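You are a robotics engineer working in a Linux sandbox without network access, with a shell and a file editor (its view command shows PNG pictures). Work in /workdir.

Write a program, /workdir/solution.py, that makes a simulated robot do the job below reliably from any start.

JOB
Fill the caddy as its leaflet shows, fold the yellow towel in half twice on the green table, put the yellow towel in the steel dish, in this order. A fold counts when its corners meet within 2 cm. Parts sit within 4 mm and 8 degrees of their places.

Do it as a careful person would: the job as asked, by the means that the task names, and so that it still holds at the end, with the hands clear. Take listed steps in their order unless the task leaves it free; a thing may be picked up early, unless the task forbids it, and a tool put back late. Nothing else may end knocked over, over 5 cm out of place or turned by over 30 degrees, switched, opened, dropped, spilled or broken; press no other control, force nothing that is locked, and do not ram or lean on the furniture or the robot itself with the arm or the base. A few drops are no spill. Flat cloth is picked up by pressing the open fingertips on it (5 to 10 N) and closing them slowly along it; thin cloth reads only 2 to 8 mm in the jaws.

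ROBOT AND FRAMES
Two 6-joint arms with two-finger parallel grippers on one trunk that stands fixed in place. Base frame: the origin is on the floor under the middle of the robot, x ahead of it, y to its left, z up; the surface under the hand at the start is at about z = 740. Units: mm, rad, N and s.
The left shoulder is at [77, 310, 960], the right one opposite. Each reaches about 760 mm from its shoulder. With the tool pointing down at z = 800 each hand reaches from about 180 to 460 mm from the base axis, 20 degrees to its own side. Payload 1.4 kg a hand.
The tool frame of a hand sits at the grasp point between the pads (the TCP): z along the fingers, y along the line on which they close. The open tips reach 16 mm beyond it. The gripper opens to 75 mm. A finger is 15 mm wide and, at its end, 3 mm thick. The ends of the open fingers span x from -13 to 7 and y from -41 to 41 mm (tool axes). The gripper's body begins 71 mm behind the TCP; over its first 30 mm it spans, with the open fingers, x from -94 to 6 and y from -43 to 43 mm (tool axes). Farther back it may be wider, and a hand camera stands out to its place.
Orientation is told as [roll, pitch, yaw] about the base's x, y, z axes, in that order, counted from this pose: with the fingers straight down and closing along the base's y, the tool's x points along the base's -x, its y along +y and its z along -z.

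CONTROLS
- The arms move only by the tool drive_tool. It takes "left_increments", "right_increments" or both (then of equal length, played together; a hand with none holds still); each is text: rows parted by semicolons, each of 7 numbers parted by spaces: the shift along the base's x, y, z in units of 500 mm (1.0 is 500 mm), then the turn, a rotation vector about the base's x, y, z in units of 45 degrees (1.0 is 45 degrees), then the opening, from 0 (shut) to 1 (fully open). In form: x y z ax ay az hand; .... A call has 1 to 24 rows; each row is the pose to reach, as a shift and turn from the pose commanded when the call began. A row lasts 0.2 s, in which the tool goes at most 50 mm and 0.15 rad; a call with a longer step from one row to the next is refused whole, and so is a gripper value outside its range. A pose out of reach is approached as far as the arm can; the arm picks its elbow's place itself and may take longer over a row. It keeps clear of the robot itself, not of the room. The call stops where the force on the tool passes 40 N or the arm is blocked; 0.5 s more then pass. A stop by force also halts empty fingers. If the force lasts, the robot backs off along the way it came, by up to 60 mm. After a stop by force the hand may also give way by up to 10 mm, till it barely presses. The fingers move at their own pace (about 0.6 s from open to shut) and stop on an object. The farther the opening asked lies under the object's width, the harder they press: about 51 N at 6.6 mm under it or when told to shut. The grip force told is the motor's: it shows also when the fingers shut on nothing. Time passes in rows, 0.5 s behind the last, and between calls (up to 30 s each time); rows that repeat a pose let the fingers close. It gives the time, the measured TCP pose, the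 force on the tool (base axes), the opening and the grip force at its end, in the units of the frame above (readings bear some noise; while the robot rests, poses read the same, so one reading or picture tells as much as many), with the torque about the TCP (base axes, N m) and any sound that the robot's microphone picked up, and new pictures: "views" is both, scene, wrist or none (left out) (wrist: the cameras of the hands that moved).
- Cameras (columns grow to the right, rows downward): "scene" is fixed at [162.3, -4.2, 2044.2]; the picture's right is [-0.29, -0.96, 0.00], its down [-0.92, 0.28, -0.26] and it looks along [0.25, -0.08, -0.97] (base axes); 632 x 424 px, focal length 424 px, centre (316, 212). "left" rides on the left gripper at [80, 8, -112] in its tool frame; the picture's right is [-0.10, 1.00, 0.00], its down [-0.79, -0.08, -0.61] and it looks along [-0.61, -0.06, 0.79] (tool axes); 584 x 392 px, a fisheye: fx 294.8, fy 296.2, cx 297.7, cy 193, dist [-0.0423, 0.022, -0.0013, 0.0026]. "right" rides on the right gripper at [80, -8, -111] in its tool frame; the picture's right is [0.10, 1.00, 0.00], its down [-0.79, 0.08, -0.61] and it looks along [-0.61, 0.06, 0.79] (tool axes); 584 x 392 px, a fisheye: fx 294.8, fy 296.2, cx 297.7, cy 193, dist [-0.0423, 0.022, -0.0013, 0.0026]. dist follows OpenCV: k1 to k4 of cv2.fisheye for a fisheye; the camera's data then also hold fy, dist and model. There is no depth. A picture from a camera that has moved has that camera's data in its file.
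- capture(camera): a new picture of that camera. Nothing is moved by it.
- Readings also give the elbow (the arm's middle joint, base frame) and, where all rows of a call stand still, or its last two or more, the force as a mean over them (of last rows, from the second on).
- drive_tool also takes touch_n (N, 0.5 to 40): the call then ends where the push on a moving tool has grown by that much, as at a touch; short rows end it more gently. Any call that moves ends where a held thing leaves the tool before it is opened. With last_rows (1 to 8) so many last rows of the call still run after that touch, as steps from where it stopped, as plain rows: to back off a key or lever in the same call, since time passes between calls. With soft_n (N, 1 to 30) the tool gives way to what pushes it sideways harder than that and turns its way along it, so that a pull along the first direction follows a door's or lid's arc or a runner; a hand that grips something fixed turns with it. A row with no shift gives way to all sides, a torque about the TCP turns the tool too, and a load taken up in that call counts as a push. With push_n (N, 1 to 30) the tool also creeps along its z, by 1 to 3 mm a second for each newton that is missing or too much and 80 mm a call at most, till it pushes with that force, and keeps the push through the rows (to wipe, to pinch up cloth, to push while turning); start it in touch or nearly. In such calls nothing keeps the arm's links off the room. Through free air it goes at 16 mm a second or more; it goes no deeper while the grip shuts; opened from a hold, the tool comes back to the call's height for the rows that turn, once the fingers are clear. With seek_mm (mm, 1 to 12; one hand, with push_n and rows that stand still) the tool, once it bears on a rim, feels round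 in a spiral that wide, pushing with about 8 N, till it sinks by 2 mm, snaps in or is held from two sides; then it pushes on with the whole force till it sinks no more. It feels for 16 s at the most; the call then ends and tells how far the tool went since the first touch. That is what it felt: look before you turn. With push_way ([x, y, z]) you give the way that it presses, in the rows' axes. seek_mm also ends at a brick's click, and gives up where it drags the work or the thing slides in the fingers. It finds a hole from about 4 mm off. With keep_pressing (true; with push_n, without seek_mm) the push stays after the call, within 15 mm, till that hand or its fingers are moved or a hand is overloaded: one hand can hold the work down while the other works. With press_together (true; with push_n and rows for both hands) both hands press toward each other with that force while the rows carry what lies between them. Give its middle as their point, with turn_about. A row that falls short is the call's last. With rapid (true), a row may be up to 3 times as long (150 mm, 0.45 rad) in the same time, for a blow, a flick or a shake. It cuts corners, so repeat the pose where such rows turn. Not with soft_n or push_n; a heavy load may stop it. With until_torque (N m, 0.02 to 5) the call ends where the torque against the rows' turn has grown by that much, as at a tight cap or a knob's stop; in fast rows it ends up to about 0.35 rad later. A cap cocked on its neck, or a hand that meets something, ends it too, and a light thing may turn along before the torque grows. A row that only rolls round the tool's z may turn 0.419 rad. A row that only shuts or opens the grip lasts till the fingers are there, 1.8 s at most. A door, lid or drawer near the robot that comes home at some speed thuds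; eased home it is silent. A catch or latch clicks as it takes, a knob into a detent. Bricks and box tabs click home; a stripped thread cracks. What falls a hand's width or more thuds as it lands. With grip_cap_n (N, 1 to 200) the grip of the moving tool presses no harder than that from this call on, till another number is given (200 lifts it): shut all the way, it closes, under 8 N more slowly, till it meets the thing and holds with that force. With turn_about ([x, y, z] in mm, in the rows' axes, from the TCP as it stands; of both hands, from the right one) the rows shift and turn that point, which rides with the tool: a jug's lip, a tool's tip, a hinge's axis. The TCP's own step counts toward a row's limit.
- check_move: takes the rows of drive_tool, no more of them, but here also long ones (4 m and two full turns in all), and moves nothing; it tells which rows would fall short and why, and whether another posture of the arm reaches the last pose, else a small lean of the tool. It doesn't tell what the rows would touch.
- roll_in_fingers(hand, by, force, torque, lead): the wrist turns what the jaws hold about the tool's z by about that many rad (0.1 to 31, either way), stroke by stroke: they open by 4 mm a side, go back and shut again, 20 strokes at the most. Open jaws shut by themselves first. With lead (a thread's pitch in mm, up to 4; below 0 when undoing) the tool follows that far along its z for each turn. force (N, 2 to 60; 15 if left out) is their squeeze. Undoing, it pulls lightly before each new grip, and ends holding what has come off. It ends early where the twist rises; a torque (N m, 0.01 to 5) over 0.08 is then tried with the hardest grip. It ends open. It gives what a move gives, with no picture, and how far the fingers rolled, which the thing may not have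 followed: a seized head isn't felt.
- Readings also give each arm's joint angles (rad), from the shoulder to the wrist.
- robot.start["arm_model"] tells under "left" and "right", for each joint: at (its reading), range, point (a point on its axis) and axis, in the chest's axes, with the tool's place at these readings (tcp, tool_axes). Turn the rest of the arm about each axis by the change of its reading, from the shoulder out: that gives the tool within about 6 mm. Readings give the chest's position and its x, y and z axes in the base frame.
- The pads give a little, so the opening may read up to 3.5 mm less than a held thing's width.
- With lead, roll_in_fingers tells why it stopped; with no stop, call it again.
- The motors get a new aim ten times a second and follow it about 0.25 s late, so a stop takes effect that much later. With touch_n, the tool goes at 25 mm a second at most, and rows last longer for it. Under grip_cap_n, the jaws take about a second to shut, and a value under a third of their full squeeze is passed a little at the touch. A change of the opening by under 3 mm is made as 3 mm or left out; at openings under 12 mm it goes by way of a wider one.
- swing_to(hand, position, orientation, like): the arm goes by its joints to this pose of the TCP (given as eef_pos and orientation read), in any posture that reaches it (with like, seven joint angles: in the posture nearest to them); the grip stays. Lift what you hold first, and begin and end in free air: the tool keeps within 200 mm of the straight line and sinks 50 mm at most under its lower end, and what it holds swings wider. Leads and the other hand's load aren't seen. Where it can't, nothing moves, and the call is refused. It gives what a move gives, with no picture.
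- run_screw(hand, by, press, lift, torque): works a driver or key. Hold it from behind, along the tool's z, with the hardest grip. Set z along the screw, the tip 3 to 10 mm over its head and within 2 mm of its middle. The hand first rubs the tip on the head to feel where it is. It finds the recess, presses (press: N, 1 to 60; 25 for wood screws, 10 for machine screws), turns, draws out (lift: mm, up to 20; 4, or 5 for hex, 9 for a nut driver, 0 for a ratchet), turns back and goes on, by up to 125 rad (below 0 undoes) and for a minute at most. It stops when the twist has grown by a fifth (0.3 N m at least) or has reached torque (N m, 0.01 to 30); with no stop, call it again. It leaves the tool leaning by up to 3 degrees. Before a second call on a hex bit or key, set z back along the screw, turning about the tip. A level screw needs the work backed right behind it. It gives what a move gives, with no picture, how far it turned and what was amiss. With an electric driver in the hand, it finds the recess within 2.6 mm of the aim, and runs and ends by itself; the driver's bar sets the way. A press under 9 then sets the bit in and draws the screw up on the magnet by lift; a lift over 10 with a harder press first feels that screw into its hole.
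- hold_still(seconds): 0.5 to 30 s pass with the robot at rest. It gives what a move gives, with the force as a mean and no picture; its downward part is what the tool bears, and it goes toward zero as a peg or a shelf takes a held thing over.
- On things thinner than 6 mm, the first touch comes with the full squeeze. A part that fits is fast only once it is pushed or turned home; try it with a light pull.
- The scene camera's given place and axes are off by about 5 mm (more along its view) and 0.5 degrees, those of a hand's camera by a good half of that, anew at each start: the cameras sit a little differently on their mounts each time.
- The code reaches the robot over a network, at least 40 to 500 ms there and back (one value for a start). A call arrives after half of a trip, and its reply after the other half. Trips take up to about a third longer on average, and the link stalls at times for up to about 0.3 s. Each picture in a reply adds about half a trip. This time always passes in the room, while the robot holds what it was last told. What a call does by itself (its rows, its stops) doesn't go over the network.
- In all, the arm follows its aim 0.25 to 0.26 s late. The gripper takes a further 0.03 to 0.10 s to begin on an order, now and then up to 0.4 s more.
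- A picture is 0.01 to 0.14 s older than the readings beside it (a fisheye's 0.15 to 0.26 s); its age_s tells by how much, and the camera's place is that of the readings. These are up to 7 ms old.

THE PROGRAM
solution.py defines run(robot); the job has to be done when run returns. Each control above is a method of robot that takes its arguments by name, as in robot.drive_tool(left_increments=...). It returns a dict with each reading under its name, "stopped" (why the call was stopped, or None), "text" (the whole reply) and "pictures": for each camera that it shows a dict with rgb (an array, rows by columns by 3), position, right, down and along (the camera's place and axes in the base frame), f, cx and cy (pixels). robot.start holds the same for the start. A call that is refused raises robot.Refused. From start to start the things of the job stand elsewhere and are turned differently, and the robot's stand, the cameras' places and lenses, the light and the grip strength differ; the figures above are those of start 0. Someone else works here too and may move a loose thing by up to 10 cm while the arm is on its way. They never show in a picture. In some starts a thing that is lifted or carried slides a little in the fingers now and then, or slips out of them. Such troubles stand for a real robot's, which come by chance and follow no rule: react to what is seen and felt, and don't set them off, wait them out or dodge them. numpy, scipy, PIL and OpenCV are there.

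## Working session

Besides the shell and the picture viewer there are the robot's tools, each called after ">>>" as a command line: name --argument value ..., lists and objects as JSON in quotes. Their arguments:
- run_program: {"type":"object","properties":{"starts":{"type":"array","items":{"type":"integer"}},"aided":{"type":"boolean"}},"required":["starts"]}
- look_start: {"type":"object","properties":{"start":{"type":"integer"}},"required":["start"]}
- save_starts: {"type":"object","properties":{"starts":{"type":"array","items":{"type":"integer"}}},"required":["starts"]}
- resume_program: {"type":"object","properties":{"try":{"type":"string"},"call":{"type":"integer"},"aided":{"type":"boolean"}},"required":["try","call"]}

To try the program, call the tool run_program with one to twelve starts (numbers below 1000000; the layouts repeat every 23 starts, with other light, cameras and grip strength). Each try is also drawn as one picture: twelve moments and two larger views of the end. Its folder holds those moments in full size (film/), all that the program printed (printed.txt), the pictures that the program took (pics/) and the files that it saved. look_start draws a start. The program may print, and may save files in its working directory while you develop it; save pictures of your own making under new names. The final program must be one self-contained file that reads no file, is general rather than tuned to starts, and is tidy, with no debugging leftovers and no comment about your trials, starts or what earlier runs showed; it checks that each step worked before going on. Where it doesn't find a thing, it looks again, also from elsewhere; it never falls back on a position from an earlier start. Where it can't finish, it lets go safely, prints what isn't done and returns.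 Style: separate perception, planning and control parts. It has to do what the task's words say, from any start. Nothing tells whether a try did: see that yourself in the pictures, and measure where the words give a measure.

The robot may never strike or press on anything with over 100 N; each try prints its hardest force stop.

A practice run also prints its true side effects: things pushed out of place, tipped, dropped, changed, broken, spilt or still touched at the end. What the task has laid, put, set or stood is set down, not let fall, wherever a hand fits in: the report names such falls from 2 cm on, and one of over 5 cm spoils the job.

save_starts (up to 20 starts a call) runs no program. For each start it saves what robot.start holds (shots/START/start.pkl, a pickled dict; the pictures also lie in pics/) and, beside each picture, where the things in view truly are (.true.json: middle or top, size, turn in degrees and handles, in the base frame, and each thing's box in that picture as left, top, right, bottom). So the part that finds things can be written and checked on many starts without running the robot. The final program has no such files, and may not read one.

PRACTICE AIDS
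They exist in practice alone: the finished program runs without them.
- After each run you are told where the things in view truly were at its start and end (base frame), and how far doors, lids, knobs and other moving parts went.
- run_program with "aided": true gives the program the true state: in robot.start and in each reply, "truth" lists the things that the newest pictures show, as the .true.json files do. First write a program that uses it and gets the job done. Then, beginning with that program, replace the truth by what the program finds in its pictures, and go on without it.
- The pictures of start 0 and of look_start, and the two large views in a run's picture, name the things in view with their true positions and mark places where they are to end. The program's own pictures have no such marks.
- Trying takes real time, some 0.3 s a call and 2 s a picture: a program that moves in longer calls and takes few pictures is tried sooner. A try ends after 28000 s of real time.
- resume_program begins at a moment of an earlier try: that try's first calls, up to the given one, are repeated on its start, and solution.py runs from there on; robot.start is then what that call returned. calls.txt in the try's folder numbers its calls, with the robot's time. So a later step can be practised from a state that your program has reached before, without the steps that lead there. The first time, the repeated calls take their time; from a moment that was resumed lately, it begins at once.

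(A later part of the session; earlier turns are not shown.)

```bash
cd /workdir; cat src/c_things.py
```

```text
from b_calib import *  # build: drop

# ======================================================================================
# Perception: solid things on the table
# ======================================================================================
# Each colour as mean and spread of log(red/green), log(blue/green) and log(green).
COLOURS = {
    "table": ((-0.21, -0.14, 4.92), (0.05, 0.04, 0.2)),
    "mirror": ((-0.2, -0.18, 4.5), (0.1, 0.08, 0.3)),
    "steel": ((0.0, -0.03, 5.0), (0.06, 0.07, 0.35)),
    "inside": ((0.02, -0.06, 4.6), (0.06, 0.06, 0.3)),
    "white": ((-0.02, 0.01, 5.3), (0.06, 0.06, 0.25)),
    "mint": ((-0.08, -0.08, 5.1), (0.05, 0.05, 0.25)),
    "cream": ((0.05, -0.16, 5.0), (0.06, 0.07, 0.28)),
    "paper": ((0.05, -0.08, 5.15), (0.06, 0.06, 0.25)),
    "pink": ((0.23, 0.0, 5.2), (0.06, 0.06, 0.35)),
    "teal": ((-0.68, -0.08, 4.3), (0.22, 0.07, 0.25)),
    "blue": ((-0.27, 0.52, 4.05), (0.14, 0.24, 0.3)),
    "yellow": ((0.16, -0.62, 5.15), (0.06, 0.15, 0.25)),
    "green": ((-0.55, -0.32, 4.65), (0.14, 0.1, 0.25)),
    "amber": ((0.48, -0.42, 4.3), (0.18, 0.2, 0.27)),
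    "brown": ((0.37, -0.38, 4.5), (0.09, 0.12, 0.33)),
    "tan": ((0.17, -0.3, 4.82), (0.06, 0.07, 0.25)),
    "black": ((-0.07, -0.02, 3.95), (0.1, 0.1, 0.35)),
}
COLOUR_NAMES = list(COLOURS)
COLOUR_MEANS, COLOUR_SPREADS = np.array(list(COLOURS.values())).transpose(1, 0, 2)
TABLE_COLOUR, MIRROR_COLOUR, NOTHING = 0, 1, -1


def tones(rgb):
    logs = np.log(rgb + 10.0)
    return np.stack([logs[..., 0] - logs[..., 1], logs[..., 2] - logs[..., 1], logs[..., 1]], axis=-1)


def likeness(rgb, colour):
    """How well pixels suit a colour (an index, or an array of them): from 0 to 1."""
    return (1.0 + np.sum(((tones(rgb) - COLOUR_MEANS[colour]) / COLOUR_SPREADS[colour]) ** 2, axis=-1) / 8.0) ** -3


def is_towel(rgb):
    r, g, b = rgb[..., 0], rgb[..., 1], rgb[..., 2]
    return (g > 1.6 * b) & (g > 0.74 * r) & (g < 1.04 * r) & (r > 25)


def line_of_sight(eye, points):
    """Unit rays from the eye to the points, and their lengths."""
    rays = np.asarray(points, float) - eye
    lengths = np.linalg.norm(rays, axis=-1)
    return rays / lengths[..., None], lengths


class Thing:
    """Something that takes up room: it tells its distance from points, and which points it hides from an eye."""

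    def gap(self, balls):
        return np.min(self.distance(balls[:, :3]) - balls[:, 3])


class Block(Thing):
    """A convex solid, given by the normals of its faces and their distances from the pose's origin."""

    def __init__(self, pose, normals, distances):
        self.pose, self.normals, self.distances = pose, np.array(normals, float), np.array(distances, float)

    @staticmethod
    def box(pose, half):
        return Block(pose, np.vstack([np.eye(3), -np.eye(3)]), np.tile(half, 2))

    def distance(self, points):
        return np.max(self.pose.to_local(points) @ self.normals.T - self.distances, axis=-1)

    def hides(self, eye, points, slack=2.0):
        start = self.normals @ self.pose.to_local(eye) - self.distances - slack
        rise = self.pose.to_local(points) @ self.normals.T - self.distances - slack - start
        share = -start / np.where(np.abs(rise) < 1e-9, 1e-9, rise)
        enter, leave = np.where(rise < 0, share, 0.0).max(axis=-1), np.where(rise < 0, 1.0, share).min(axis=-1)
        return enter < np.minimum(leave, 0.97)


class Shape:
    """A round body, outlined by (radius, height, colour of the stretch that ends there) from its foot up."""

    def __init__(self, *outline):
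        self.corners = np.array([corner[:2] for corner in outline], float)
        self.colours = np.array([COLOUR_NAMES.index(corner[2]) for corner in outline[1:]] + [NOTHING])
        self.radius, self.height = self.corners.max(axis=0)
        self.outside = self.corners[:int(np.argmax(self.corners[:, 1])) + 1]

    def balls(self):
        """Small balls (x, y, z, radius) all over the outside."""
        levels = np.unique(np.round([*np.arange(0.0, self.height, 12.0), *self.outside[:, 1]]))
        rings = [Curve.circle((0.0, 0.0, z), self.radius_at(z + 0.3) - 1.0, int(self.radius / 2) + 4).points for z in levels]
        return np.column_stack([np.vstack(rings), np.full(sum(map(len, rings)), 1.5)])

    def lying(self, yaw):
        """The pose in which the body rests on its side on the level z = 0, with its middle over the origin."""
        hull = cv2.convexHull(np.vstack([self.outside, (0.0, self.height)]).astype(np.float32))[:, 0].astype(float)
        sides = [(a, b) if a[1] < b[1] else (b, a) for a, b in zip(hull, np.roll(hull, 1, axis=0)) if min(a[0], b[0]) > 0]
        low, high = max(sides, key=lambda side: np.linalg.norm(side[1] - side[0]))
        axes = rot_z(yaw) @ rot((0.0, math.pi / 2 - math.atan2(*(high - low)), 0.0))
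        return Pose(at_height(-self.height / 2 * axes[:, 2], -axes[2] @ (low[0], 0.0, low[1])), axes)

    def radius_at(self, z):
        return np.interp(z, self.outside[:, 1], self.outside[:, 0])

    def cast(self, eye, rays):
        """How far unit rays from the eye (own frame) go till they meet the body, and the colours that they meet."""
        (r0, z0), (dr, dz) = self.corners[:-1].T, np.diff(self.corners, axis=0).T
        dz = np.where(np.abs(dz) < 0.01, 0.01, dz)
        radius, growth = r0 + dr / dz * (eye[2] - z0), dr / dz * rays[..., 2:]
        a = np.sum(rays[..., :2] ** 2, axis=-1, keepdims=True) - growth ** 2
        b = (rays[..., :2] @ eye[:2])[..., None] - radius * growth
        square = b * b - a * (eye[:2] @ eye[:2] - radius ** 2)
        depths = np.full(square.shape, np.inf)
        for sign in (1.0, -1.0):
            depth = (sign * np.sqrt(np.maximum(square, 0.0)) - b) / np.where(np.abs(a) < 1e-12, 1e-12, a)
            share = (eye[2] + depth * rays[..., 2:] - z0) / dz
            depths = np.where((square > 0) & (share >= 0) & (share <= 1) & (depth > 0), np.minimum(depth, depths), depths)
        depth = depths.min(axis=-1)
        return depth, self.colours[np.where(np.isfinite(depth), depths.argmin(axis=-1), -1)]

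    def curves(self, eye):
        """The rims, and the lines along which the sides turn away from the eye (own frame)."""
        curves = [Curve.circle((0.0, 0.0, z), r, int(2.5 * r) + 8) for r, z in self.corners if r > 0]
        for (r0, z0), (r1, z1) in zip(self.outside[:-1], self.outside[1:]):
            cosine = (r0 + (r1 - r0) * (eye[2] - z0) / max(z1 - z0, 1e-6)) / math.hypot(eye[0], eye[1])
            for sign in (1.0, -1.0) if abs(cosine) < 1 and z1 - z0 > 2.5 else ():
                spoke = heading(bearing(eye) + sign * math.acos(cosine))
                ends = r0 * spoke + z0 * UP, r1 * spoke + z1 * UP
                curves.append(Curve.line(0.9 * ends[0] + 0.1 * ends[1], 0.1 * ends[0] + 0.9 * ends[1], spoke, 2.5))
        return Curve.join(curves)

    @functools.lru_cache(maxsize=None)
    def spots(self, elevation):
        """Points that a far eye toward +x sees at this elevation, on the body and just beside it, with their colours."""
        back, up = rot((0.0, -elevation, 0.0))[:, [0, 2]].T
        span = 2 * self.radius * abs(math.sin(elevation)) + self.height * math.cos(elevation)
        step = math.sqrt(2 * self.radius * span / 55)
        plane = np.mgrid[-14:15, -14:15].transpose(1, 2, 0) * step @ np.array([(0.0, 1.0, 0.0), up])
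        eye = self.height / 2 * UP + 350.0 * back
        rays = line_of_sight(eye, plane + self.height / 2 * UP)[0]
        depth, colours = self.cast(eye, rays)
        gap, nearest = ndimage.distance_transform_edt(colours == NOTHING, return_indices=True)
        beside = (gap > 1.1) & (gap < 2.1) & (np.indices(gap.shape).sum(axis=0) % 2 == 0)
        points = eye + rays * depth[tuple(nearest)][..., None]
        return points[gap == 0], colours[gap == 0], points[beside], colours[tuple(nearest)][beside]


SHAPES = {
    "bowl": Shape((0, 0), (21, 0, "mirror"), (23.5, 4, "mirror"), (23.5, 20, "mirror"), (28.6, 25, "mirror"),
                  (29, 40.8, "mirror"), (27.7, 42.3, "white"), (26, 41.4, "white"), (26, 27, "inside"), (20.5, 22, "inside"),
                  (20.5, 4, "inside"), (0, 4, "inside")),
    "soap": Shape((0, 0), (17, 0, "pink"), (18.6, 2.6, "pink"), (18.6, 23.3, "pink"), (16.7, 26, "pink"), (0, 26, "pink")),
    "lid": Shape((0, 0), (24.7, 0, "mirror"), (24.7, 5.8, "mirror"), (29.7, 6.2, "mirror"), (29.7, 7, "white"),
                 (6.9, 11.1, "white"), (6.9, 24.2, "brown"), (5.5, 26, "brown"), (0, 26, "brown")),
    "wax": Shape((0, 0), (10.3, 0, "teal"), (10.9, 0.8, "teal"), (10.9, 33.8, "teal"), (9.9, 33.8, "teal"),
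                 (9.9, 52.6, "white"), (7.5, 55.9, "white"), (0, 55.9, "white")),
    "oil": Shape((0, 0), (10.8, 0, "blue"), (11.4, 0.9, "blue"), (11.4, 18.2, "blue"), (11.4, 39.9, "cream"),
                 (11.4, 44.6, "blue"), (7.6, 49.8, "blue"), (8.5, 50.4, "yellow"), (8.5, 63.2, "yellow"),
                 (7.9, 63.8, "yellow"), (0, 63.8, "yellow")),
    "talc": Shape((0, 0), (13.2, 0, "steel"), (14, 1.3, "steel"), (14, 19.5, "steel"), (14, 57.5, "mint"),
                  (14, 65.6, "steel"), (14.1, 65.7, "green"), (14.1, 72.9, "green"), (11.8, 75.1, "green"),
                  (0, 75.1, "green")),
    "flask": Shape((0, 0), (17, 0, "amber"), (18, 1.8, "amber"), (18, 21, "amber"), (18, 51.6, "cream"),
                   (18, 60.8, "amber"), (7.8, 72.6, "amber"), (7.8, 75.8, "amber"), (10.4, 76.1, "black"),
                   (10.4, 88.8, "black"), (9.5, 90, "black"), (0, 90, "black")),
    "brush": Shape((0, 0), (14.1, 0, "black"), (15, 1.4, "black"), (15, 21, "black"), (12.4, 31.8, "black"),
                   (14.1, 40.5, "black"), (12.3, 46.6, "black"), (9.8, 46.8, "black"), (16.7, 80.8, "tan"),
                   (11.2, 88.7, "tan"), (0, 91, "tan")),
}


class Solid(Thing):
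    """A round body at its place."""

    def __init__(self, shape, pose):
        self.shape, self.pose = shape, pose

    @staticmethod
    def standing(shape, point, z=TABLE_Z):
        return Solid(shape, Pose(at_height(point, z), np.eye(3)))

    @property
    def is_lying(self):
        return self.pose.R[2, 2] < 0.7

    def play(self, shift, rise=0.05, tip=1e-4):
        """The covariance of a twist that mostly moves the body along the table."""
        return np.diag(np.square([shift, shift, rise, tip, tip, 0.025 * shift if self.is_lying else 1e-4]))

    def distance(self, points):
        local = self.pose.to_local(points)
        spot = np.stack([np.hypot(local[..., 0], local[..., 1]), local[..., 2]], axis=-1)
        offsets, sides = spot[..., None, :] - self.shape.corners[:-1], np.diff(self.shape.corners, axis=0)
        share = np.clip(np.sum(offsets * sides, axis=-1) / (np.sum(sides ** 2, axis=-1) + 1e-9), 0.0, 1.0)
        gap = np.linalg.norm(offsets - share[..., None] * sides, axis=-1).min(axis=-1)
        level = offsets[..., 1] / np.where(sides[:, 1] == 0, 1e-9, sides[:, 1])
        walls_beyond = np.sum((level >= 0) & (level < 1) & (offsets[..., 0] < level * sides[:, 0]), axis=-1)
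        return np.where(walls_beyond % 2, -gap, gap)

    def gap(self, balls):
        local = self.pose.to_local(balls[:, :3])
        rough = np.maximum(np.hypot(local[:, 0], local[:, 1]) - self.shape.radius, local[:, 2] - self.shape.height)
        rough -= balls[:, 3]
        return rough.min() if rough.min() > 30.0 else min(30.0, super().gap(balls[rough <= 30.0]))

    def hides(self, eye, points, slack=2.0):
        eye = self.pose.to_local(eye)
        rays, lengths = line_of_sight(eye, self.pose.to_local(points))
        middle = self.shape.height / 2 * UP - eye
        near = np.linalg.norm(np.cross(rays, middle), axis=-1) < math.hypot(self.shape.height / 2, self.shape.radius) + slack
        hidden = np.zeros(lengths.shape, bool)
        for shift in np.array([(1, 0, 0.7), (-1, 0, 0.7), (0, 1, -0.7), (0, -1, -0.7)]) * slack if near.any() else ():
            hidden[near] |= self.shape.cast(eye + shift, rays[near])[0] < lengths[near] - slack - 1.0
        return hidden


def hidden_by(things):
    """A test of which points these things hide from an eye."""
    def hidden(eye, points):
        return np.any([np.zeros(np.shape(points)[:-1], bool)] + [thing.hides(eye, points) for thing in things], axis=0)
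    return hidden


def part_evidence(view, part, shifts=np.zeros((1, 3))):
    """For each shift of the part: how well the view agrees with it (-1 to 1), and the weight of that."""
    shape, feet = part.shape, part.pose.p + shifts
    sight, lengths = line_of_sight(view.camera.pose.p, feet + shape.height / 2 * part.pose.R[:, 2])
    in_sight, sight = (sight[:, 2] < -0.3) & (lengths < 650), sight @ part.pose.R
    levels = np.round(np.arcsin(np.clip(-sight[:, 2], -1.0, 1.0)) / 0.2).astype(int)
    agreement, weight = np.zeros(len(feet)), np.zeros(len(feet))
    for level in np.unique(levels[in_sight]):
        chosen = (levels == level) & in_sight
        back = -sight[chosen] * (1, 1, 0) / (np.hypot(sight[chosen, 0], sight[chosen, 1])[:, None] + 1e-9)
        axes = np.stack([back, np.cross(UP, back), np.broadcast_to(UP, back.shape)], axis=1) @ part.pose.R.T
        on, on_colours, beside, beside_colours = shape.spots(float(np.clip(level * 0.2, -1.5, 1.5)))
        if np.any(on_colours != MIRROR_COLOUR):
            on, on_colours = on[on_colours != MIRROR_COLOUR], on_colours[on_colours != MIRROR_COLOUR]
        inner, outer = (view.colours(feet[chosen, None] + points @ axes) for points in (on, beside))
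        shares = np.bincount(on_colours)[on_colours] ** -0.5
        shares /= shares.sum()
        fits = np.sqrt(likeness(inner, on_colours)) * (1.0 - likeness(inner, TABLE_COLOUR))
        spills = np.sqrt(likeness(outer, beside_colours)) * (1.0 - np.sqrt(likeness(outer, TABLE_COLOUR)))
        seen = np.isfinite(fits) @ shares
        agreement[chosen] = np.nan_to_num(fits) @ shares / (seen + 1e-6) - 0.7 * np.nan_to_num(spills).mean(axis=1)
        weight[chosen] = seen ** 2 * (300.0 / np.maximum(lengths[chosen], 250.0)) ** 2
    return agreement, weight


def search_part(views, part, places):
    """The likeliest of these places for a part that rests at the origin: how well the views agree with it, and the part there."""
    def scores(shifts):
        agreement, weight = np.array([part_evidence(view, part, shifts) for view in views]).transpose(1, 0, 2)
        return np.sum(agreement * weight, axis=0) / (weight.sum(axis=0) + 0.15)

    best = places[np.argsort(-scores(places))[:8]]
    fine = (best[:, None] + [(x, y, 0.0) for x in (-2.0, 0.0, 2.0) for y in (-2.0, 0.0, 2.0)]).reshape(-1, 3)
    values = scores(fine)
    return float(values.max()), Solid(part.shape, part.pose.shifted(fine[values.argmax()]))


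def part_edges(view, solid, reach, hidden):
    """Points on the part's visible outlines, where the picture has their edges, the normals, and how many were sought."""
    camera, eye = view.camera, solid.pose.to_local(view.camera.pose.p)
    curve = solid.shape.curves(eye)
    placed = curve.placed(solid.pose)
    pixels, normals = placed.in_picture(camera)
    rays = camera.rays(pixels + normals * np.array([-1.5, -0.2, 0.2, 1.5])[:, None, None]) @ solid.pose.R
    depths, colours = solid.shape.cast(eye, rays)
    sought = (colours[1] != colours[2]) & (colours[0] == colours[1]) & (colours[2] == colours[3])
    sought &= depths[1:3].min(axis=0) > np.linalg.norm(curve.points - eye, axis=1) - 5.0
    sought &= (colours.max(axis=0) > MIRROR_COLOUR) & np.isfinite(sample(view.rgb, pixels)[:, 0])
    sought &= ~hidden(camera.pose.p, placed.points)
    covered = is_towel(sample(view.rgb, pixels - 2.5 * normals)) & is_towel(sample(view.rgb, pixels + 2.5 * normals))
    sought &= ~covered | np.any(colours == COLOUR_NAMES.index("yellow"), axis=0)
    pixels, normals, colours = pixels[sought], normals[sought], colours[:, sought]
    offsets = np.arange(-reach - 2.0, reach + 2.01, 0.5)
    values = profiles(view.rgb, pixels, normals, offsets)
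    strength = np.linalg.norm(values[:, 2:-6] - values[:, 6:-2], axis=-1)
    choice = np.sqrt(strength)
    for colour, other_colour, part in ((colours[0], colours[3], values[:, :-8]), (colours[3], colours[0], values[:, 8:])):
        choice *= np.where(colour[:, None] == NOTHING, 1.0 - 0.8 * likeness(part, other_colour[:, None]),
                           0.03 + np.sqrt(likeness(part, colour[:, None])))
    shift, sound = peak_offsets(strength, offsets[4:-4], 14.0, choice)
    sound &= np.nan_to_num(choice).max(axis=1, initial=0.0) > 0.6
    return curve.points[sought][sound], (pixels + normals * shift[:, None])[sound], normals[sound], len(sound)


def fit_part(views, solid, spread, hidden, reaches=(8.0, 4.0, 2.5, 2.0)):
    """Fit the part's pose, known to within `spread` (a covariance of its twist), to the views.

    Gives the part at its new place, and the share of its visible outlines that the pictures bear out.
    """
    state, information, share = np.zeros(6), np.linalg.inv(spread), 0.0
    for reach in reaches:
        trial = Solid(solid.shape, solid.pose.nudged(state))
        found = [part_edges(view, trial, reach, hidden) for view in views]
        if sum(len(edges[0]) for edges in found) < 8:
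            return solid, 0.0

        def residuals(twist):
            pose = solid.pose.nudged(twist)
            return np.concatenate([np.sum((view.camera.project(pose.to_world(points)) - edges) * normals, axis=1)
                                   for view, (points, edges, normals, _) in zip(views, found)])

        steps = np.array([0.01] * 3 + [1e-4] * 3)
        state, _, errors = robust_fit(residuals, state, information, steps, max(0.5, reach / 4), 2.0, 4)
        share = np.sum(np.abs(errors) < 1.0) / max(20, sum(edges[3] for edges in found))
    return Solid(solid.shape, solid.pose.nudged(state)), share


DISH_HALF = np.array([142.5, 107.5, 15.0])
DISH_FLOOR = TABLE_Z + 4.0
LEAFLET_HALF = np.array([96.5, 210.0])
LEAFLET_HEIGHT = 266.0


def top_view(views, points, colour):
    """How well the points suit a colour, as a mean over the views that see them, the steeper ones foremost."""
    total, weights = np.zeros(points.shape[:-1]), np.zeros(points.shape[:-1])
    for view in views:
        suits = np.sqrt(likeness(view.colours(points), COLOUR_NAMES.index(colour)))
        weight = np.isfinite(suits) * np.clip(-line_of_sight(view.camera.pose.p, points)[0][..., 2] - 0.3, 0, 1) ** 2
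        total, weights = total + np.nan_to_num(suits) * weight, weights + weight
    return total / (weights + 0.01)


def search_slab(layer, grid, yaws, half, ring):
    """The best match (score from -1 to 1, level pose) of a rectangle that is positive in the layer.

    `ring` tells for points in the rectangle's frame whether the layer is to be negative there.
    """
    cells = int((math.hypot(*half) + 30.0) / grid.cell)
    offsets = (np.stack(np.indices((2 * cells + 1,) * 2), axis=-1) - cells) * grid.cell
    best = (-np.inf, None)
    for yaw in yaws:
        local = offsets @ rot_z(yaw)[:2, :2]
        beyond = np.max(np.abs(local) - half, axis=-1)
        inside, outside = beyond < 0, (beyond > 0) & (beyond < 20.0) & ring(local)
        kernel = 0.5 * (inside / inside.sum() - outside / outside.sum())
        score = cv2.filter2D(layer.astype(np.float32), -1, kernel.astype(np.float32), borderType=cv2.BORDER_CONSTANT)
        cell = np.unravel_index(score.argmax(), score.shape)
        if score[cell] > best[0]:
            best = (float(score[cell]), Pose(grid.place(cell, TABLE_Z), grid.frame.R @ rot_z(yaw)))
    return best


def table_grid(calibration, cell):
    return Grid(-TABLE_HALF, TABLE_HALF, cell, calibration.table)


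def search_dish(views, calibration):
    """The steel dish as a block, or None."""
    grid = table_grid(calibration, 4.0)
    points = grid.points(TABLE_Z + 2 * DISH_HALF[2])
    layer = top_view(views, points, "steel") - top_view(views, points, "table")
    score, pose = search_slab(layer, grid, np.radians(np.arange(-90.0, 90.0, 2.0)), DISH_HALF[:2], lambda local: True)
    return Block.box(pose.shifted(DISH_HALF[2] * UP), DISH_HALF) if score > 0.3 else None


def search_leaflet(views, calibration):
    """The leaflet, which stands like a tent, as a block found by the foot of its front; or None."""
    grid = table_grid(calibration, 3.0)
    points = grid.points(TABLE_Z)
    layer = top_view(views, points, "paper") - top_view(views, points, "table")
    score, foot = search_slab(layer, grid, np.radians(np.arange(-50.0, 50.1, 2.0)), (7.0, LEAFLET_HALF[1]),
                              lambda local: local[..., 0] < 7.0)
    pose = foot @ Pose((LEAFLET_HALF[0] - 12.0, 0.0, 0.0), np.eye(3))
    slope = unit((LEAFLET_HEIGHT, 0.0, LEAFLET_HALF[0]))
    faces = [slope, slope * (-1, 1, 1), (0, 1, 0), (0, -1, 0), UP]
    distances = [LEAFLET_HALF[0] * slope[0]] * 2 + [LEAFLET_HALF[1]] * 2 + [LEAFLET_HEIGHT]
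    return Block(pose, faces, distances) if score > 0.25 else None
```

```bash
cd /workdir; cat src/d_scene.py src/e_transfer.py; cat src/g_moves.py
```

```text
from d_towel import *  # build: drop

# ======================================================================================
# Perception: the scene as a whole
# ======================================================================================
# The plate that carries the arms reaches out over the table.
PLATE = Block.box(Pose((0.0, 0.0, 841.0), np.eye(3)), (168.0, 500.0, 16.0))
HOLE_DEPTH = 17.0
# Where each part belongs, in the leaflet's order: its hole, and its foot's height above that hole's floor.
SEATS = {"bowl": ("bowl", 0.0), "soap": ("bowl", 4.0), "lid": ("bowl", 36.0), "wax": ("wax", 0.0),
         "oil": ("oil", 0.0), "talc": ("talc", 0.0), "flask": ("flask", 0.0), "brush": ("brush", 0.0)}


def seat_in_caddy(name):
    hole, rise = SEATS[name]
    return Pose((*CADDY_HOLES[hole][:2], rise - HOLE_DEPTH), np.eye(3))


class Scene:
    """Where the things are, kept up to date from the views."""

    def __init__(self, calibration):
        self.calibration = calibration
        self.things = {}
        self.seated = {}
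        self.lost, self.handled = set(), set()

    @property
    def empty_holes(self):
        return [name for name in CADDY_HOLES if name not in self.seated]

    def seat(self, name):
        return self.calibration.caddy @ seat_in_caddy(name)

    def hidden(self, *but, held=()):
        return hidden_by([thing for name, thing in self.things.items() if name not in but] + [PLATE, *held])

    def follow_caddy(self):
        caddy = self.calibration.caddy
        half_height = (CADDY_TOP - TABLE_Z) / 2
        self.things["caddy"] = Block.box(caddy.shifted(-half_height * UP), (*CADDY_HALF, half_height))
        for name, place in self.seated.items():
            self.things[name] = Solid(SHAPES[name], caddy @ place)

    def align(self, view, held=()):
        """Place the view exactly, by the caddy and the table's edges. Tells whether the caddy was where it is thought to be."""
        found = self.calibration.absorb(view, self.empty_holes, self.hidden("caddy", held=held))
        if self.calibration.has_caddy:
            self.follow_caddy()
        return found

    def find_caddy(self, views, held=()):
        """Search the views for the caddy (near its last place, if it had one), and confirm it by its edges."""
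        calibration = self.calibration
        known, last = calibration.has_caddy, calibration.state[calibration.CADDY].copy()
        grid = Grid(last[:2] - 250.0, last[:2] + 250.0, 3.0) if known else Grid((50.0, -750.0), (800.0, 750.0), 4.0)
        yaws = last[2] + np.arange(-0.9, 0.91, 0.075) if known else np.arange(0.0, 2 * math.pi, 0.1)
        for view in views:
            score, place = search_caddy(view, grid, yaws, self.empty_holes)
            if score > 0.3:
                calibration.set_caddy(place)
                self.follow_caddy()
                if self.align(view, held):
                    return True
        calibration.set_caddy(last)
        calibration.has_caddy = known
        self.follow_caddy()
        return False

    def free_feet(self, views, middle=None, reach=None):
        """Places on the table that the views show as not bare and that no large thing takes up."""
        points = table_grid(self.calibration, 5.0).points(TABLE_Z).reshape(-1, 3)
        keep = top_view(views, points, "table") < 0.62
        keep &= np.any([np.isfinite(view.colours(points)[:, 0]) for view in views], axis=0)
        for name in {"caddy", "dish", "leaflet"} & set(self.things):
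            keep &= self.things[name].distance(points + 5.0 * UP) > 3.0
        return points[keep if middle is None else keep & (np.linalg.norm(points - middle, axis=1) < reach)]

    def match_part(self, name, views, places, stances):
        """The part at that of these places and stances which the views bear out, and how well they do; or (None, 0)."""
        for _ in range(3):
            searches = [search_part(views, Solid(SHAPES[name], stance), places) for stance in stances if len(places)]
            score, rough = max(searches, key=lambda search: search[0], default=(0.0, None))
            if score < 0.3:
                break
            near = sorted(views, key=lambda view: -part_evidence(view, rough)[1][0])[:3]
            part, share = fit_part(near, rough, rough.play(4.0), self.hidden(name, "towel"))
            if name in self.handled: note('match', name, score, share, part.pose.p, part.pose.R[:, 2] * 10)  # build: drop
            if share > 0.45:
                return part, share + score
            places = places[np.linalg.norm((places - rough.pose.to_world(rough.shape.height / 2 * UP))[:, :2], axis=1) > 15.0]
        return None, 0.0

    def find_part(self, name, views, feet):
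        """Search these places for a loose part, and tell whether it was found. One that was handled may lie, or be on the caddy."""
        upright = [Pose(np.zeros(3), np.eye(3))]
        searches = [(feet, upright)]
        if name in self.handled:
            perches = Grid(-CADDY_HALF, CADDY_HALF, 5.0, self.calibration.caddy).points(CADDY_TOP).reshape(-1, 3)
            lying = [SHAPES[name].lying(yaw) for yaw in np.radians(np.arange(0.0, 360.0, 15.0))]
            searches += [(np.vstack([perches, self.seat(name).p]), upright), (np.vstack([feet[::2], perches[::2]]), lying)]
        part = max((self.match_part(name, views, *search) for search in searches), key=lambda match: match[1])[0]
        if part is None:
            self.lost.add(name)
        else:
            self.things[name] = part
            self.lost.discard(name)
        return part is not None

    def take_in(self, views, in_hand=()):
        """Find everything anew in views of the whole table."""
        self.things = {}
        for view in views:
            self.calibration.place(view)
        if not self.find_caddy(views):
            self.things = {}
            return
        for view in views:
            self.align(view)
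        if not self.calibration.has_table:
            self.calibration.set_table(search_table(views))
            for view in views + views:
                self.align(view)
        for name, search in (("dish", search_dish), ("leaflet", search_leaflet)):
            thing = search(views, self.calibration)
            self.things.update({name: thing} if thing else {})
        feet = self.free_feet(views)
        for name in SEATS:
            if name not in self.seated and name not in in_hand:
                self.find_part(name, views, feet)
        towel = TowelMap(self.calibration.table.p, TABLE_HALF[1], 4.0)
        for view in views:
            towel.add(view)
        if towel.area:
            self.things["towel"] = Heap(towel)

    def check_parts(self, view, held=()):
        """See whether the loose parts that the view should show are still there, and follow those that are not."""
        for name in [name for name in SEATS if name in self.things and name not in self.seated]:
            part = self.things[name]
            axis = part.pose.to_world(np.outer((0.1, 0.5, 0.9), part.shape.height * UP))
            agreement, weight = part_evidence(view, part)
            if weight[0] < 0.45 or self.hidden(name, held=held)(view.camera.pose.p, axis).any():
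                continue
            fitted, share = fit_part([view], part, part.play(3.0), self.hidden(name, held=held))
            if share > 0.45:
                self.things[name] = fitted
            elif agreement[0] < 0.25:
                self.find_part(name, [view], self.free_feet([view], part.pose.p, 130.0))

    def shows_soap_in_bowl(self, view):
        """Whether the bowl stands in its hole and is pink where the seated soap has its top."""
        seat = self.seat("soap")
        top = seat.to_world(Curve.circle((0.0, 0.0, SHAPES["soap"].height), 10.0, 24).points)
        pink = likeness(view.colours(top), COLOUR_NAMES.index("pink"))
        bowl = fit_part([view], self.things["bowl"], self.things["bowl"].play(1.0, 1.0, 0.02), hidden_by([PLATE]), (4.0, 2.5, 2.0))
        note('soap', np.sum(pink > 0.1), np.isfinite(pink).sum(), np.nanmedian(pink), bowl[1])
        return np.sum(pink > 0.05) >= max(8, 0.7 * np.isfinite(pink).sum()) and bowl[1] > 0.3
from e_space import *  # build: drop

# ======================================================================================
# Planning: taking a part from one place to another
# ======================================================================================
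# Heights above a part's foot: of the fingertips, and of the middle of the stretch that the pads hold.
GRIPS = {"bowl": (25.0, 34.0), "soap": (15.0, 21.0), "lid": (12.5, 19.5), "wax": (34.0, 44.0),
         "oil": (27.0, 37.0), "talc": (45.0, 57.0), "flask": (38.0, 50.0), "brush": (64.0, 77.0)}
HOLES_BEYOND, PUSH_OPENING = 240.0, 64.0
TILTS = (-0.15, 0.0, 0.12, 0.25, 0.4, 0.55, 0.7, 0.85)
TURNS = np.radians([0, 15, -15, 30, -30, 45, -45, 60, -60, 75, -75, 90, -90, 105, -105])


def grip_width(name):
    return 2 * SHAPES[name].radius_at(GRIPS[name][1])


def grip_pose(point, depth, axes):
    """The hand with these axes that has the point between the middles of its pads, and its fingertips `depth` lower."""
    hand = tip_pose(point - depth * UP, axes)
    z = np.arange(FINGER_TIP, -15.0, -0.5)
    pad = hand.to_world(np.stack([np.maximum((6.5 + finger_far_edge(z)) / 2, -5.0), 0 * z, z], axis=1))
    return hand.shifted(at_height(point - pad[np.argmin(np.abs(pad[:, 2] - point[2]))], 0.0))


class Stop:
    """Where a hand takes or leaves a part: its pose, the pose above it, its opening, and how good that is."""

    def __init__(self, pose, above, opening, merit):
        self.pose, self.above, self.opening, self.merit = pose, above, opening, merit
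        self.shortfall = 0.0


class Transfer:
    def __init__(self, side, pick, merit):
        self.side, self.pick, self.merit = side, pick, merit


def best_of(choices):
    return max(filter(None, choices), key=lambda choice: choice.merit, default=None)


class TransferPlanner:
    """Chooses the hand, its tilt and its turns at both ends so that the part stays upright and nothing is touched."""

    def __init__(self, space):
        self.space, self.scene = space, space.scene

    def stop(self, side, name, pose, plays, ignore=(), least=3.0):
        """The stop at this pose, with the fingers clear of the part by the widest of the plays that fits; or None."""
        space, kinematics = self.space, self.space.kinematics[side]
        above = pose.shifted((SHAPES[name].height - GRIPS[name][0] + 18.0) * UP)
        if not space.reaches(side, pose, 0.12) or not space.reaches(side, above, 0.06):
            return None
        ease = 5.0 * min(kinematics.margin(above), 0.4) - 1.2 * abs(kinematics.inverse(pose)[0][5])
        for play in plays:
            opening = min(FULL_OPENING, grip_width(name) + 2 * play)
            room = min(space.clearance(side, place, opening, ignore=(name, "arm", "towel", *ignore))
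                       for place in (pose, pose.toward(above, 0.5), above))
            if room >= least + 0.5 * (play - plays[-1]):
                towel = self.scene.things.get("towel")
                soft = 0.0 if towel is None else min(0.0, towel.gap(space.balls(side, pose, opening)))
                eye = (pose @ space.calibration.mounts[side]).p + 25.0 * UP
                below = at_height(pose.p, CADDY_TOP) + np.outer(np.arange(0.0, -41.0, -10.0), (1.0, 0.0, 0.0))
                blind = PLATE.hides(eye, below).mean()
                return Stop(pose, above, opening, min(room, 10.0) + play + 0.2 * soft + ease - 5.0 * blind)
        return None

    def pick(self, side, name, tilt):
        """The best stop at the part with this tilt of the hand; at a lying part, the tilt is toward its foot."""
        part, (tips, middle) = self.scene.things[name].pose, GRIPS[name]
        ignore = ("bowl",) if name in ("soap", "lid") and part.p[2] > TABLE_Z + 5.0 else ()
        if self.scene.things[name].is_lying:
            point, depth = part.to_world((middle + 2.0) * UP), min(grip_width(name) / 2 - 3.0, 12.0)
            poses = [grip_pose(point, depth, hand_axes(bearing(-sign * part.R[:, 2]), sign * tilt)) for sign in (1.0, -1.0)]
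        else:
            lean = Pose(part.p, rot(np.cross(UP, part.R[:, 2])))
            poses = [lean @ grip_pose(middle * UP, middle - tips, hand_axes(yaw, tilt))
                     for yaw in self.space.kinematics[side].azimuth(part.p) + TURNS]
        return best_of(self.stop(side, name, pose, (8.0, 5.0), ignore) for pose in poses)

    def upright_poses(self, side, foot, grip):
        """Hand poses all round that hold the part, gripped at `grip` in the tool frame, upright on this point."""
        hand = Pose(foot, np.eye(3)) @ grip.inverse()
        first = self.space.kinematics[side].azimuth(foot) - bearing(np.cross(hand.R[:, 1], UP))
        return [Pose(foot, rot_z(first + turn)) @ grip.inverse() for turn in TURNS]

    def place(self, side, name, grip):
        """The best stop that leaves the part in its seat, or as little short of it as the fingers can go."""
        seat = self.scene.seat(name).p
        if name != "soap":
            ignore = ("caddy", "bowl") if name == "lid" else ("caddy",)
            return best_of(self.stop(side, name, pose, (6.0, 3.5), ignore) for pose in self.upright_poses(side, seat, grip))
        for shortfall in np.arange(0.0, 24.1, 3.0):
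            stop = best_of(self.stop(side, name, pose, (1.5,), least=1.0)
                           for pose in self.upright_poses(side, seat + shortfall * UP, grip)[::2])
            if stop is not None:
                stop.shortfall, stop.merit = shortfall, stop.merit - 0.5 * shortfall - 8.0 * (shortfall > 16.0)
                return stop
        return None

    def free_spots(self, name):
        """Places on the table where the part could stand clear of the other things, the handiest first."""
        spots = Grid((260.0, -350.0), (500.0, 450.0), 30.0).points(TABLE_Z).reshape(-1, 3)
        room = np.min([thing.distance(spots + 8.0 * UP) for key, thing in self.scene.things.items() if key != name]
                      + [self.scene.calibration.inside_table(spots) - 30.0], axis=0) - SHAPES[name].radius
        handy = np.minimum(room, 60.0) - 0.15 * np.linalg.norm((spots - (350.0, 100.0, 0.0))[:, :2], axis=1)
        return [spots[k] for k in np.argsort(-handy) if room[k] > 20.0]

    def set_down(self, side, name, grip):
        """The best stop that leaves the part upright on a free spot of the table."""
        for spot in self.free_spots(name)[:12]:
            stop = best_of(self.stop(side, name, pose, (6.0,)) for pose in self.upright_poses(side, spot, grip))
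            if stop is not None:
                return stop
        return None

    def caddy_pull(self):
        """The hand, its pose on the wall at the bowl's hole, and the shift that gets the holes clear of the plate.

        None if they are clear as it is.
        """
        space, caddy = self.space, self.scene.calibration.caddy
        need = HOLES_BEYOND - min(self.scene.seat(name).p[0] for name in CADDY_HOLES)
        if need < 10.0:
            return None
        x, y, radius = CADDY_HOLES["bowl"]
        wall = caddy.to_world(((x - radius - CADDY_HALF[0]) / 2, y, -11.0))
        hand = tip_pose(wall, hand_axes(bearing(caddy.R[:, 1] * np.sign(caddy.R[0, 1])), -0.1))
        rim = np.column_stack([caddy.to_world(caddy_outline(()).points) - 15.0 * UP, np.ones(len(caddy_outline(()).points))])
        parts = [thing for name, thing in self.scene.things.items() if name not in ("caddy", "towel")]
        pulls = []
        for side, ahead, across in itertools.product(SIDES, np.arange(need, 9.0, -9.0), (0.0, 15.0, -15.0, 30.0, -30.0)):
            shift = np.array([ahead, across, 0.0])
            if all(space.reaches(side, hand.shifted(step)) for step in (shift, 40.0 * UP)):
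                room = min(thing.gap(rim + (*shift, 0.0)) for thing in parts)
                room = min(room, space.clearance(side, hand.shifted(shift), 40.0, ignore=("caddy", "towel", "arm")) + 8.0)
                merit = min(room, 20.0) + 0.6 * ahead - 0.1 * abs(across) + 5.0 * min(space.kinematics[side].margin(hand), 0.5)
                pulls += [(merit, side, hand, shift)] if room > 10.0 else []
        return max(pulls, key=lambda pull: pull[0])[1:] if pulls else None

    def caddy_push(self, y):
        """The hand that slides the filled caddy farthest toward this y, with its first and last pose; or None.

        The open fingers push on an end of the caddy, with their straight edges or, tilted, with their sloping ones.
        """
        space, caddy = self.space, self.scene.calibration.caddy
        need = y - caddy.p[1]
        way = caddy.R[:, 0] * np.sign(caddy.R[1, 0] * need)
        face = at_height(caddy.p - way * CADDY_HALF[0], TABLE_Z + 11.0)
        square = rot_z(math.atan(way[0] / way[1]))
        pushes = []
        for side, (sign, tilt), off in itertools.product(SIDES, ((-1, 0.0), (-1, -0.15), (1, 0.6), (1, 0.75)), (0.0, 12.0, 20.0)):
            touch = tip_pose(face - 7.0 * way + (off, 0.0, 0.0), hand_axes(bearing(sign * way), tilt))
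            first = touch.shifted(-12.0 * way)
            room = min(space.clearance(side, pose, PUSH_OPENING, ignore=("caddy", "towel", "arm"))
                       for pose in (touch, first.shifted(50.0 * UP), first))
            if room < 3.0 or not all(space.reaches(side, first.shifted(rise * UP), 0.1) for rise in (0.0, 50.0)):
                continue
            for share in (1.0, 0.8, 0.6, 0.4, 0.2):
                last = Pose(caddy.p + (0.0, share * need, 0.0), square) @ touch.shifted(-caddy.p)
                if all(space.reaches(side, pose, 0.1) and space.clearance(
                        side, pose, PUSH_OPENING, ignore=(*SEATS, "caddy", "towel", "arm")) > 3.0
                       for pose in straight(touch, last) + [last.shifted(50.0 * UP - 12.0 * way)]):
                    pushes.append((10.0 * share - abs(tilt) + 0.02 * min(room, 15.0) - 0.01 * off, side, first, last))
                    break
        return max(pushes, key=lambda push: push[0])[1:] if pushes else None

    def transfer(self, name, shunned=()):
        """The best way to take the part so that it can be put in its seat, or else be set down somewhere handier."""
        picks = [(side, tilt, self.pick(side, name, tilt)) for side, tilt in itertools.product(SIDES, TILTS)]
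        for finish in (self.place, self.set_down):
            transfers = []
            for side, tilt, pick in picks:
                end = pick and finish(side, name, pick.pose.inverse() @ self.scene.things[name].pose)
                if end:
                    merit = pick.merit + end.merit - 6.0 * abs(tilt - 0.1) - 6.0 * shunned.count(side)
                    transfers.append(Transfer(side, pick, merit))
            if transfers:
                return best_of(transfers)
        return None
from f_rig import *  # build: drop

# Hand poses (x, y, z, yaw, tilt) from which the cameras together see all of the table that the arms reach.
STATIONS = {"left": [(280, 230, 960, -0.15, -0.05), (400, 130, 1000, -0.35, 0.15), (450, 170, 1010, -0.15, 0.45),
                     (460, 400, 1010, 0.1, 0.35), (330, 450, 970, 0.3, 0.05)],
            "right": [(280, -570, 970, -0.6, 0.05), (400, -520, 1010, -0.3, 0.3), (460, -300, 1010, 0.0, 0.45),
                      (410, -130, 1000, 0.2, 0.2), (260, -110, 960, 0.6, 0.0)]}
STATION_SHIFTS = ((0.0, 0.0, 0.0), (-25.0, 45.0, 25.0), (-10.0, -45.0, -15.0))


class Load:
    """A part in a hand, at `grip` in the tool frame."""

    def __init__(self, name, grip):
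        self.name, self.shape, self.grip = name, SHAPES[name], grip

    def balls(self):
        balls = self.shape.balls()
        return np.column_stack([self.grip.to_world(balls[:, :3]), balls[:, 3]])

    def solid(self, hand):
        return Solid(self.shape, hand @ self.grip)


class Operator:
    """Planned moves and looks, shared by the steps of the job."""

    def __init__(self, robot):
        self.rig = Rig(robot)
        self.calibration = self.rig.calibration
        self.scene = Scene(self.calibration)
        self.space = Space(self.scene)
        self.loads = {side: None for side in SIDES}
        self.surveys = 0

    def note_arms(self):
        for side in SIDES:
            self.space.note_arm(side, self.rig.hand(side), self.rig.arms[side].opening)

    def go(self, side, goal, opening=None, ignore=(), lift=0.0, again=True):
        """Take the hand to a true pose through free air, after lifting it straight up by `lift`."""
        self.note_arms()
        width, load = max(self.rig.arms[side].width, opening or 0.0), self.loads[side]
        start = self.rig.hand(side).shifted(lift * UP)
        way = self.space.route(side, start, goal, width, load and load.balls(), ignore)
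        if way is None:
            raise Trouble(f"the {side} hand has no free way")
        first = straight(self.rig.hand(side), start, 20.0) + [start] if lift else []
        if not self.rig.move(side, *first, *way, opening=opening, step=49.5, turn=0.148):
            if again and self.rig.reply["stopped"] is None:
                return self.go(side, goal, opening, ignore, again=False)
            raise Trouble(f"the {side} hand was stopped on its way")
        if goal.p[2] > TABLE_Z + 150.0:
            self.rig.renew_aim(side)
        self.rig.settle({side: goal}, 9.0, 1)
        if np.linalg.norm(self.rig.hand(side).p - goal.p) > 15.0:
            raise Trouble(f"the {side} hand has not arrived")

    def rise(self, side, height):
        """Lift the hand by up to this much, as straight as its reach allows."""
        hand = self.rig.hand(side)
        for rise in np.arange(height, 0.0, -10.0):
            goal = self.space.lifted(side, hand, hand.p[2] + rise)
            if goal is not None and np.linalg.norm((goal.p - hand.p)[:2]) < 0.4 * rise:
                self.rig.move(side, goal, step=20.0)
                return

    def rest_pose(self, side):
        sign = 1.0 if side == "left" else -1.0
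        return Pose((260.0, sign * 520.0, 960.0), hand_axes(sign * 0.8, 0.1))

    def park(self, side):
        if np.linalg.norm(self.rig.hand(side).p - self.rest_pose(side).p) > 30.0:
            self.go(side, self.rest_pose(side))

    def look(self, side, expect_caddy=False):
        """A view from the hand, placed exactly; the scene learns from it."""
        view = self.rig.picture(side)
        held = [load.solid(self.rig.hand(hand)) for hand, load in self.loads.items() if load]
        view.shows_caddy = self.scene.align(view, held)
        if view.shows_caddy is False and expect_caddy:
            view.shows_caddy = self.scene.find_caddy([view], held)
        self.scene.check_parts(view, held)
        return view

    def view(self, side, points, heights, avoid=(), expect_caddy=False):
        """Move the open hand to where its camera shows the points, and look."""
        self.note_arms()
        pose = self.space.viewpoint(side, np.atleast_2d(points), heights, self.rig.hand(side), avoid)
        if pose is None:
            raise Trouble(f"the {side} hand has no place to look from")
        self.go(side, pose, None if self.loads[side] else FULL_OPENING)
        return self.look(side, expect_caddy)

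    def survey(self):
        """Look over the whole table with both hands, from other places each time, and find everything anew."""
        views, shift = [], STATION_SHIFTS[self.surveys % len(STATION_SHIFTS)]
        self.surveys += 1
        for side in SIDES if self.scene.things else ():
            self.park(side)
        for stations in zip(*STATIONS.values()):
            goals = {side: Pose(np.add(station[:3], shift), hand_axes(*station[3:]))
                     for side, station in zip(STATIONS, stations)}
            ways = {side: self.space.sweep(side, self.rig.hand(side), goal) for side, goal in goals.items()}
            self.rig.follow(ways, 49.5, 0.148, rest=2, openings={side: [FULL_OPENING] for side in SIDES})
            views += [self.rig.picture(side) for side in SIDES]
        self.scene.take_in(views, [load.name for load in self.loads.values() if load])
```

```bash
cd /workdir; for f in runs/082_*/dbg.txt runs/076_*/dbg.txt; do grep -E "MOVE|taut 385|taut 331" $f | grep -B2 "taut 385" | grep -v "^--" | sed -E 's/\[[-0-9, ]*\]//g' | cut -c1-50 | paste - - - | sed "s|^|${f:14:2} |"; done; for s in 082_start84 082_start87 076_start74; do echo $s; grep -n -E "TROUBLE|match|==|FAILED|sight bowl" runs/$s/dbg.txt | cut -c1-150 | awk '!/towel/' | head -24; done
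```

```text
83 352 MOVE pair ('-/-0.1', ) ('1/-1.8', )	375 taut 331.5 0.49	376 taut 385.0 5.12
83 390 MOVE pair ('0/-0.5', ) ('1/-0.6', )	411 taut 331.5 5.43	412 taut 385.0 16.15
83 487 MOVE pair ('-/-0.6', ) ('-/-0.7', )	509 taut 331.5 3.67	510 taut 385.0 3.84
84 387 MOVE pair ('0/-1.8', ) ('1/-0.4', )	410 taut 331.5 -1.52	411 taut 385.0 20.68
84 668 MOVE tug right behind 3/-1.8   [340.4 -80.2 74	694 taut 331.5 19.04	695 taut 385.0 60.08
87 294 MOVE tug right behind 1/-2.0   [ 391.5 -166.5 	326 taut 331.5 1.81	327 taut 385.0 2.52
87 375 MOVE pair ('3/-0.7', ) ('2/-1.8', )	397 taut 331.5 -0.54	398 taut 385.0 2.37
87 448 MOVE pair ('-/-1.7', ) ('-/-0.9', )	472 taut 331.5 -3.0	473 taut 385.0 -1.65
87 494 MOVE pair ('-/-1.8', ) ('1/-2.0', )	517 taut 331.5 -0.01	518 taut 385.0 2.79
87 566 MOVE tug left ahead 0/-1.2   [ 446.5 -216.8  7	597 taut 331.5 -1.82	598 taut 385.0 -0.96
93 219 MOVE pair ('3/-0.9', ) ('1/-1.0', )	241 taut 331.5 0.58	242 taut 385.0 2.33
93 285 MOVE pair ('3/-0.8', ) ('-/-0.2', )	308 taut 331.5 0.03	309 taut 385.0 5.21
93 329 MOVE pair ('0/-2.0', ) ('2/-0.9', )	352 taut 331.5 2.69	353 taut 385.0 4.51
93 374 MOVE pair ('3/-2.5', ) ('1/-1.3', )	397 taut 331.5 5.14	398 taut 385.0 5.89
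93 415 MOVE pair ('3/-0.7', ) ('-/-1.2', )	438 taut 331.5 2.65	439 taut 385.0 5.61
93 605 MOVE pair ('-/-0.1', ) ('-/-0.1', )	628 taut 331.5 3.56	629 taut 385.0 4.92
93 646 MOVE tug right behind 0/-1.2   [ 341.4 -123.2 	676 taut 331.5 -0.26	677 taut 385.0 3.07
082_start84
1:20 == bowl left 7 20.3
2:24 sight bowl 0.86 [327.6 448.8 740.6] [328.1 448.9 740. ] True
8:35 TROUBLE the bowl has slipped out of the fingers
9:39 match bowl 0.39 0.42 [336.6  39.4 761.9] [-4.9 -8.4  2.4]
10:39 match bowl 0.36 0.23 [370.   24.6 761.9] [-8.2 -5.2  2.4]
11:39 match bowl 0.31 0.0 [285.1  19.8 761.9] [8.4 4.9 2.4]
12:39 match bowl 0.41 0.5 [338.1  38.3 761.9] [-5.  -8.3  2.4]
14:39 == bowl left 23 61.0
15:42 sight bowl 0.25 [338.1  38.3 761.9] [338.1  38.3 761.9] None
16:42 TROUBLE the bowl is not where it was
17:46 match bowl 0.43 0.15 [339.9  39.  761.9] [-4.2 -8.8  2.4]
18:46 match bowl 0.38 0.0 [323.3  50.8 761.9] [-4.9 -8.4  2.4]
19:46 match bowl 0.33 0.23 [363.6  20.7 761.9] [-8.4 -5.   2.4]
20:50 match bowl 0.33 0.16 [323.2  20.5 740. ] [ 0.  0. 10.]
21:50 match bowl 0.52 0.38 [335.7  38.7 761.9] [-5.  -8.3  2.4]
22:50 match bowl 0.41 0.33 [354.3  26.5 761.9] [-8.2 -5.2  2.4]
23:50 match bowl 0.37 0.34 [300.9  48.6 761.9] [ 4.8 -8.4  2.4]
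24:71 match bowl 0.36 0.06 [644.3 268.4 740. ] [ 0.  0. 10.]
25:71 match bowl 0.34 0.26 [670.8 305.5 740. ] [ 0. -0. 10.]
26:71 match bowl 0.34 0.13 [642.6 247.8 740. ] [ 0.  0. 10.]
27:71 match bowl 0.47 0.35 [ 354.2 -616.   761.9] [-0.3  9.7  2.4]
28:71 match bowl 0.46 0.36 [361.9  19.5 761.9] [-9.4 -2.4  2.4]
29:71 match bowl 0.44 0.34 [ 331.6 -616.2  761.9] [-0.6  9.7  2.4]
30:93 match bowl 0.34 0.1 [646.3 272.7 740. ] [-0. -0. 10.]
082_start87
1:20 == bowl left 7 21.0
2:24 sight bowl 0.82 [371.9 482.5 740.5] [372.2 482.2 740. ] True
9:29 TROUBLE the bowl has slipped out of the fingers
12:34 match bowl 0.35 0.23 [395.9 400.8 761.9] [ 8.4 -4.9  2.4]
13:34 match bowl 0.32 0.0 [340.3 449.6 761.9] [ 9.4 -2.5  2.4]
14:39 match bowl 0.37 0.0 [340.6 449.9 761.9] [ 9.4 -2.5  2.4]
15:39 match bowl 0.34 0.12 [431.  416.3 761.9] [ 2.3 -9.4  2.4]
16:39 match bowl 0.32 0.22 [391.4 450.3 761.9] [-9.3  2.8  2.4]
17:61 match bowl 0.32 0.22 [358.6 461.9 740. ] [ 0.  0. 10.]
18:61 match bowl 0.32 0.0 [759.1  66.7 740. ] [ 0.  0. 10.]
19:61 match bowl 0.3 0.29 [620.  443.2 740. ] [ 0.  0. 10.]
20:61 match bowl 0.47 0.16 [403.6 458.5 761.9] [-9.7 -0.5  2.4]
21:61 match bowl 0.45 0.31 [ 410.1 -552.6  761.9] [-4.8  8.5  2.4]
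22:61 match bowl 0.45 0.1 [361.6 435.1 761.9] [-0.5  9.7  2.4]
23:83 match bowl 0.3 0.0 [ 254.1 -502.7  740. ] [ 0.  0. 10.]
24:83 match bowl 0.41 0.26 [344.4 486.8 761.9] [ 6.8 -6.9  2.4]
25:83 match bowl 0.41 0.34 [ 515.1 -562.1  761.9] [-2.6  9.4  2.4]
26:83 match bowl 0.41 0.33 [ 554.1 -350.4  761.9] [-9.7  0.9  2.4]
28:83 TROUBLE the bowl cannot be found
29:105 match bowl 0.33 0.0 [763.9  66.8 740. ] [ 0.  0. 10.]
30:105 match bowl 0.31 0.17 [359.7 459.3 740. ] [ 0.  0. 10.]
31:105 match bowl 0.46 0.48 [ 294.  -568.5  761.9] [1.  9.7 2.4]
33:105 TROUBLE no hand can take the bowl
34:109 match bowl 0.41 0.09 [ 313.3 -565.9  761.9] [-2.2  9.5  2.4]
076_start74
1:20 == bowl left 7 24.8
2:24 sight bowl 0.87 [292.4 302.3 740.3] [325.3 258.3 740. ] True
3:24 TROUBLE things have been moved near the bowl
4:25 == bowl right 49 45.3
5:30 sight bowl 0.79 [289.3 301.1 741.4] [292.4 302.3 740.3] None
12:36 TROUBLE the bowl has slipped out of the fingers
15:89 TROUBLE the bowl cannot be found
16:133 TROUBLE the bowl cannot be found
17:177 TROUBLE the bowl cannot be found
18:221 TROUBLE the bowl cannot be found
19:265 TROUBLE the bowl cannot be found
20:265 CADDY FAILED the bowl does not get into the caddy
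```

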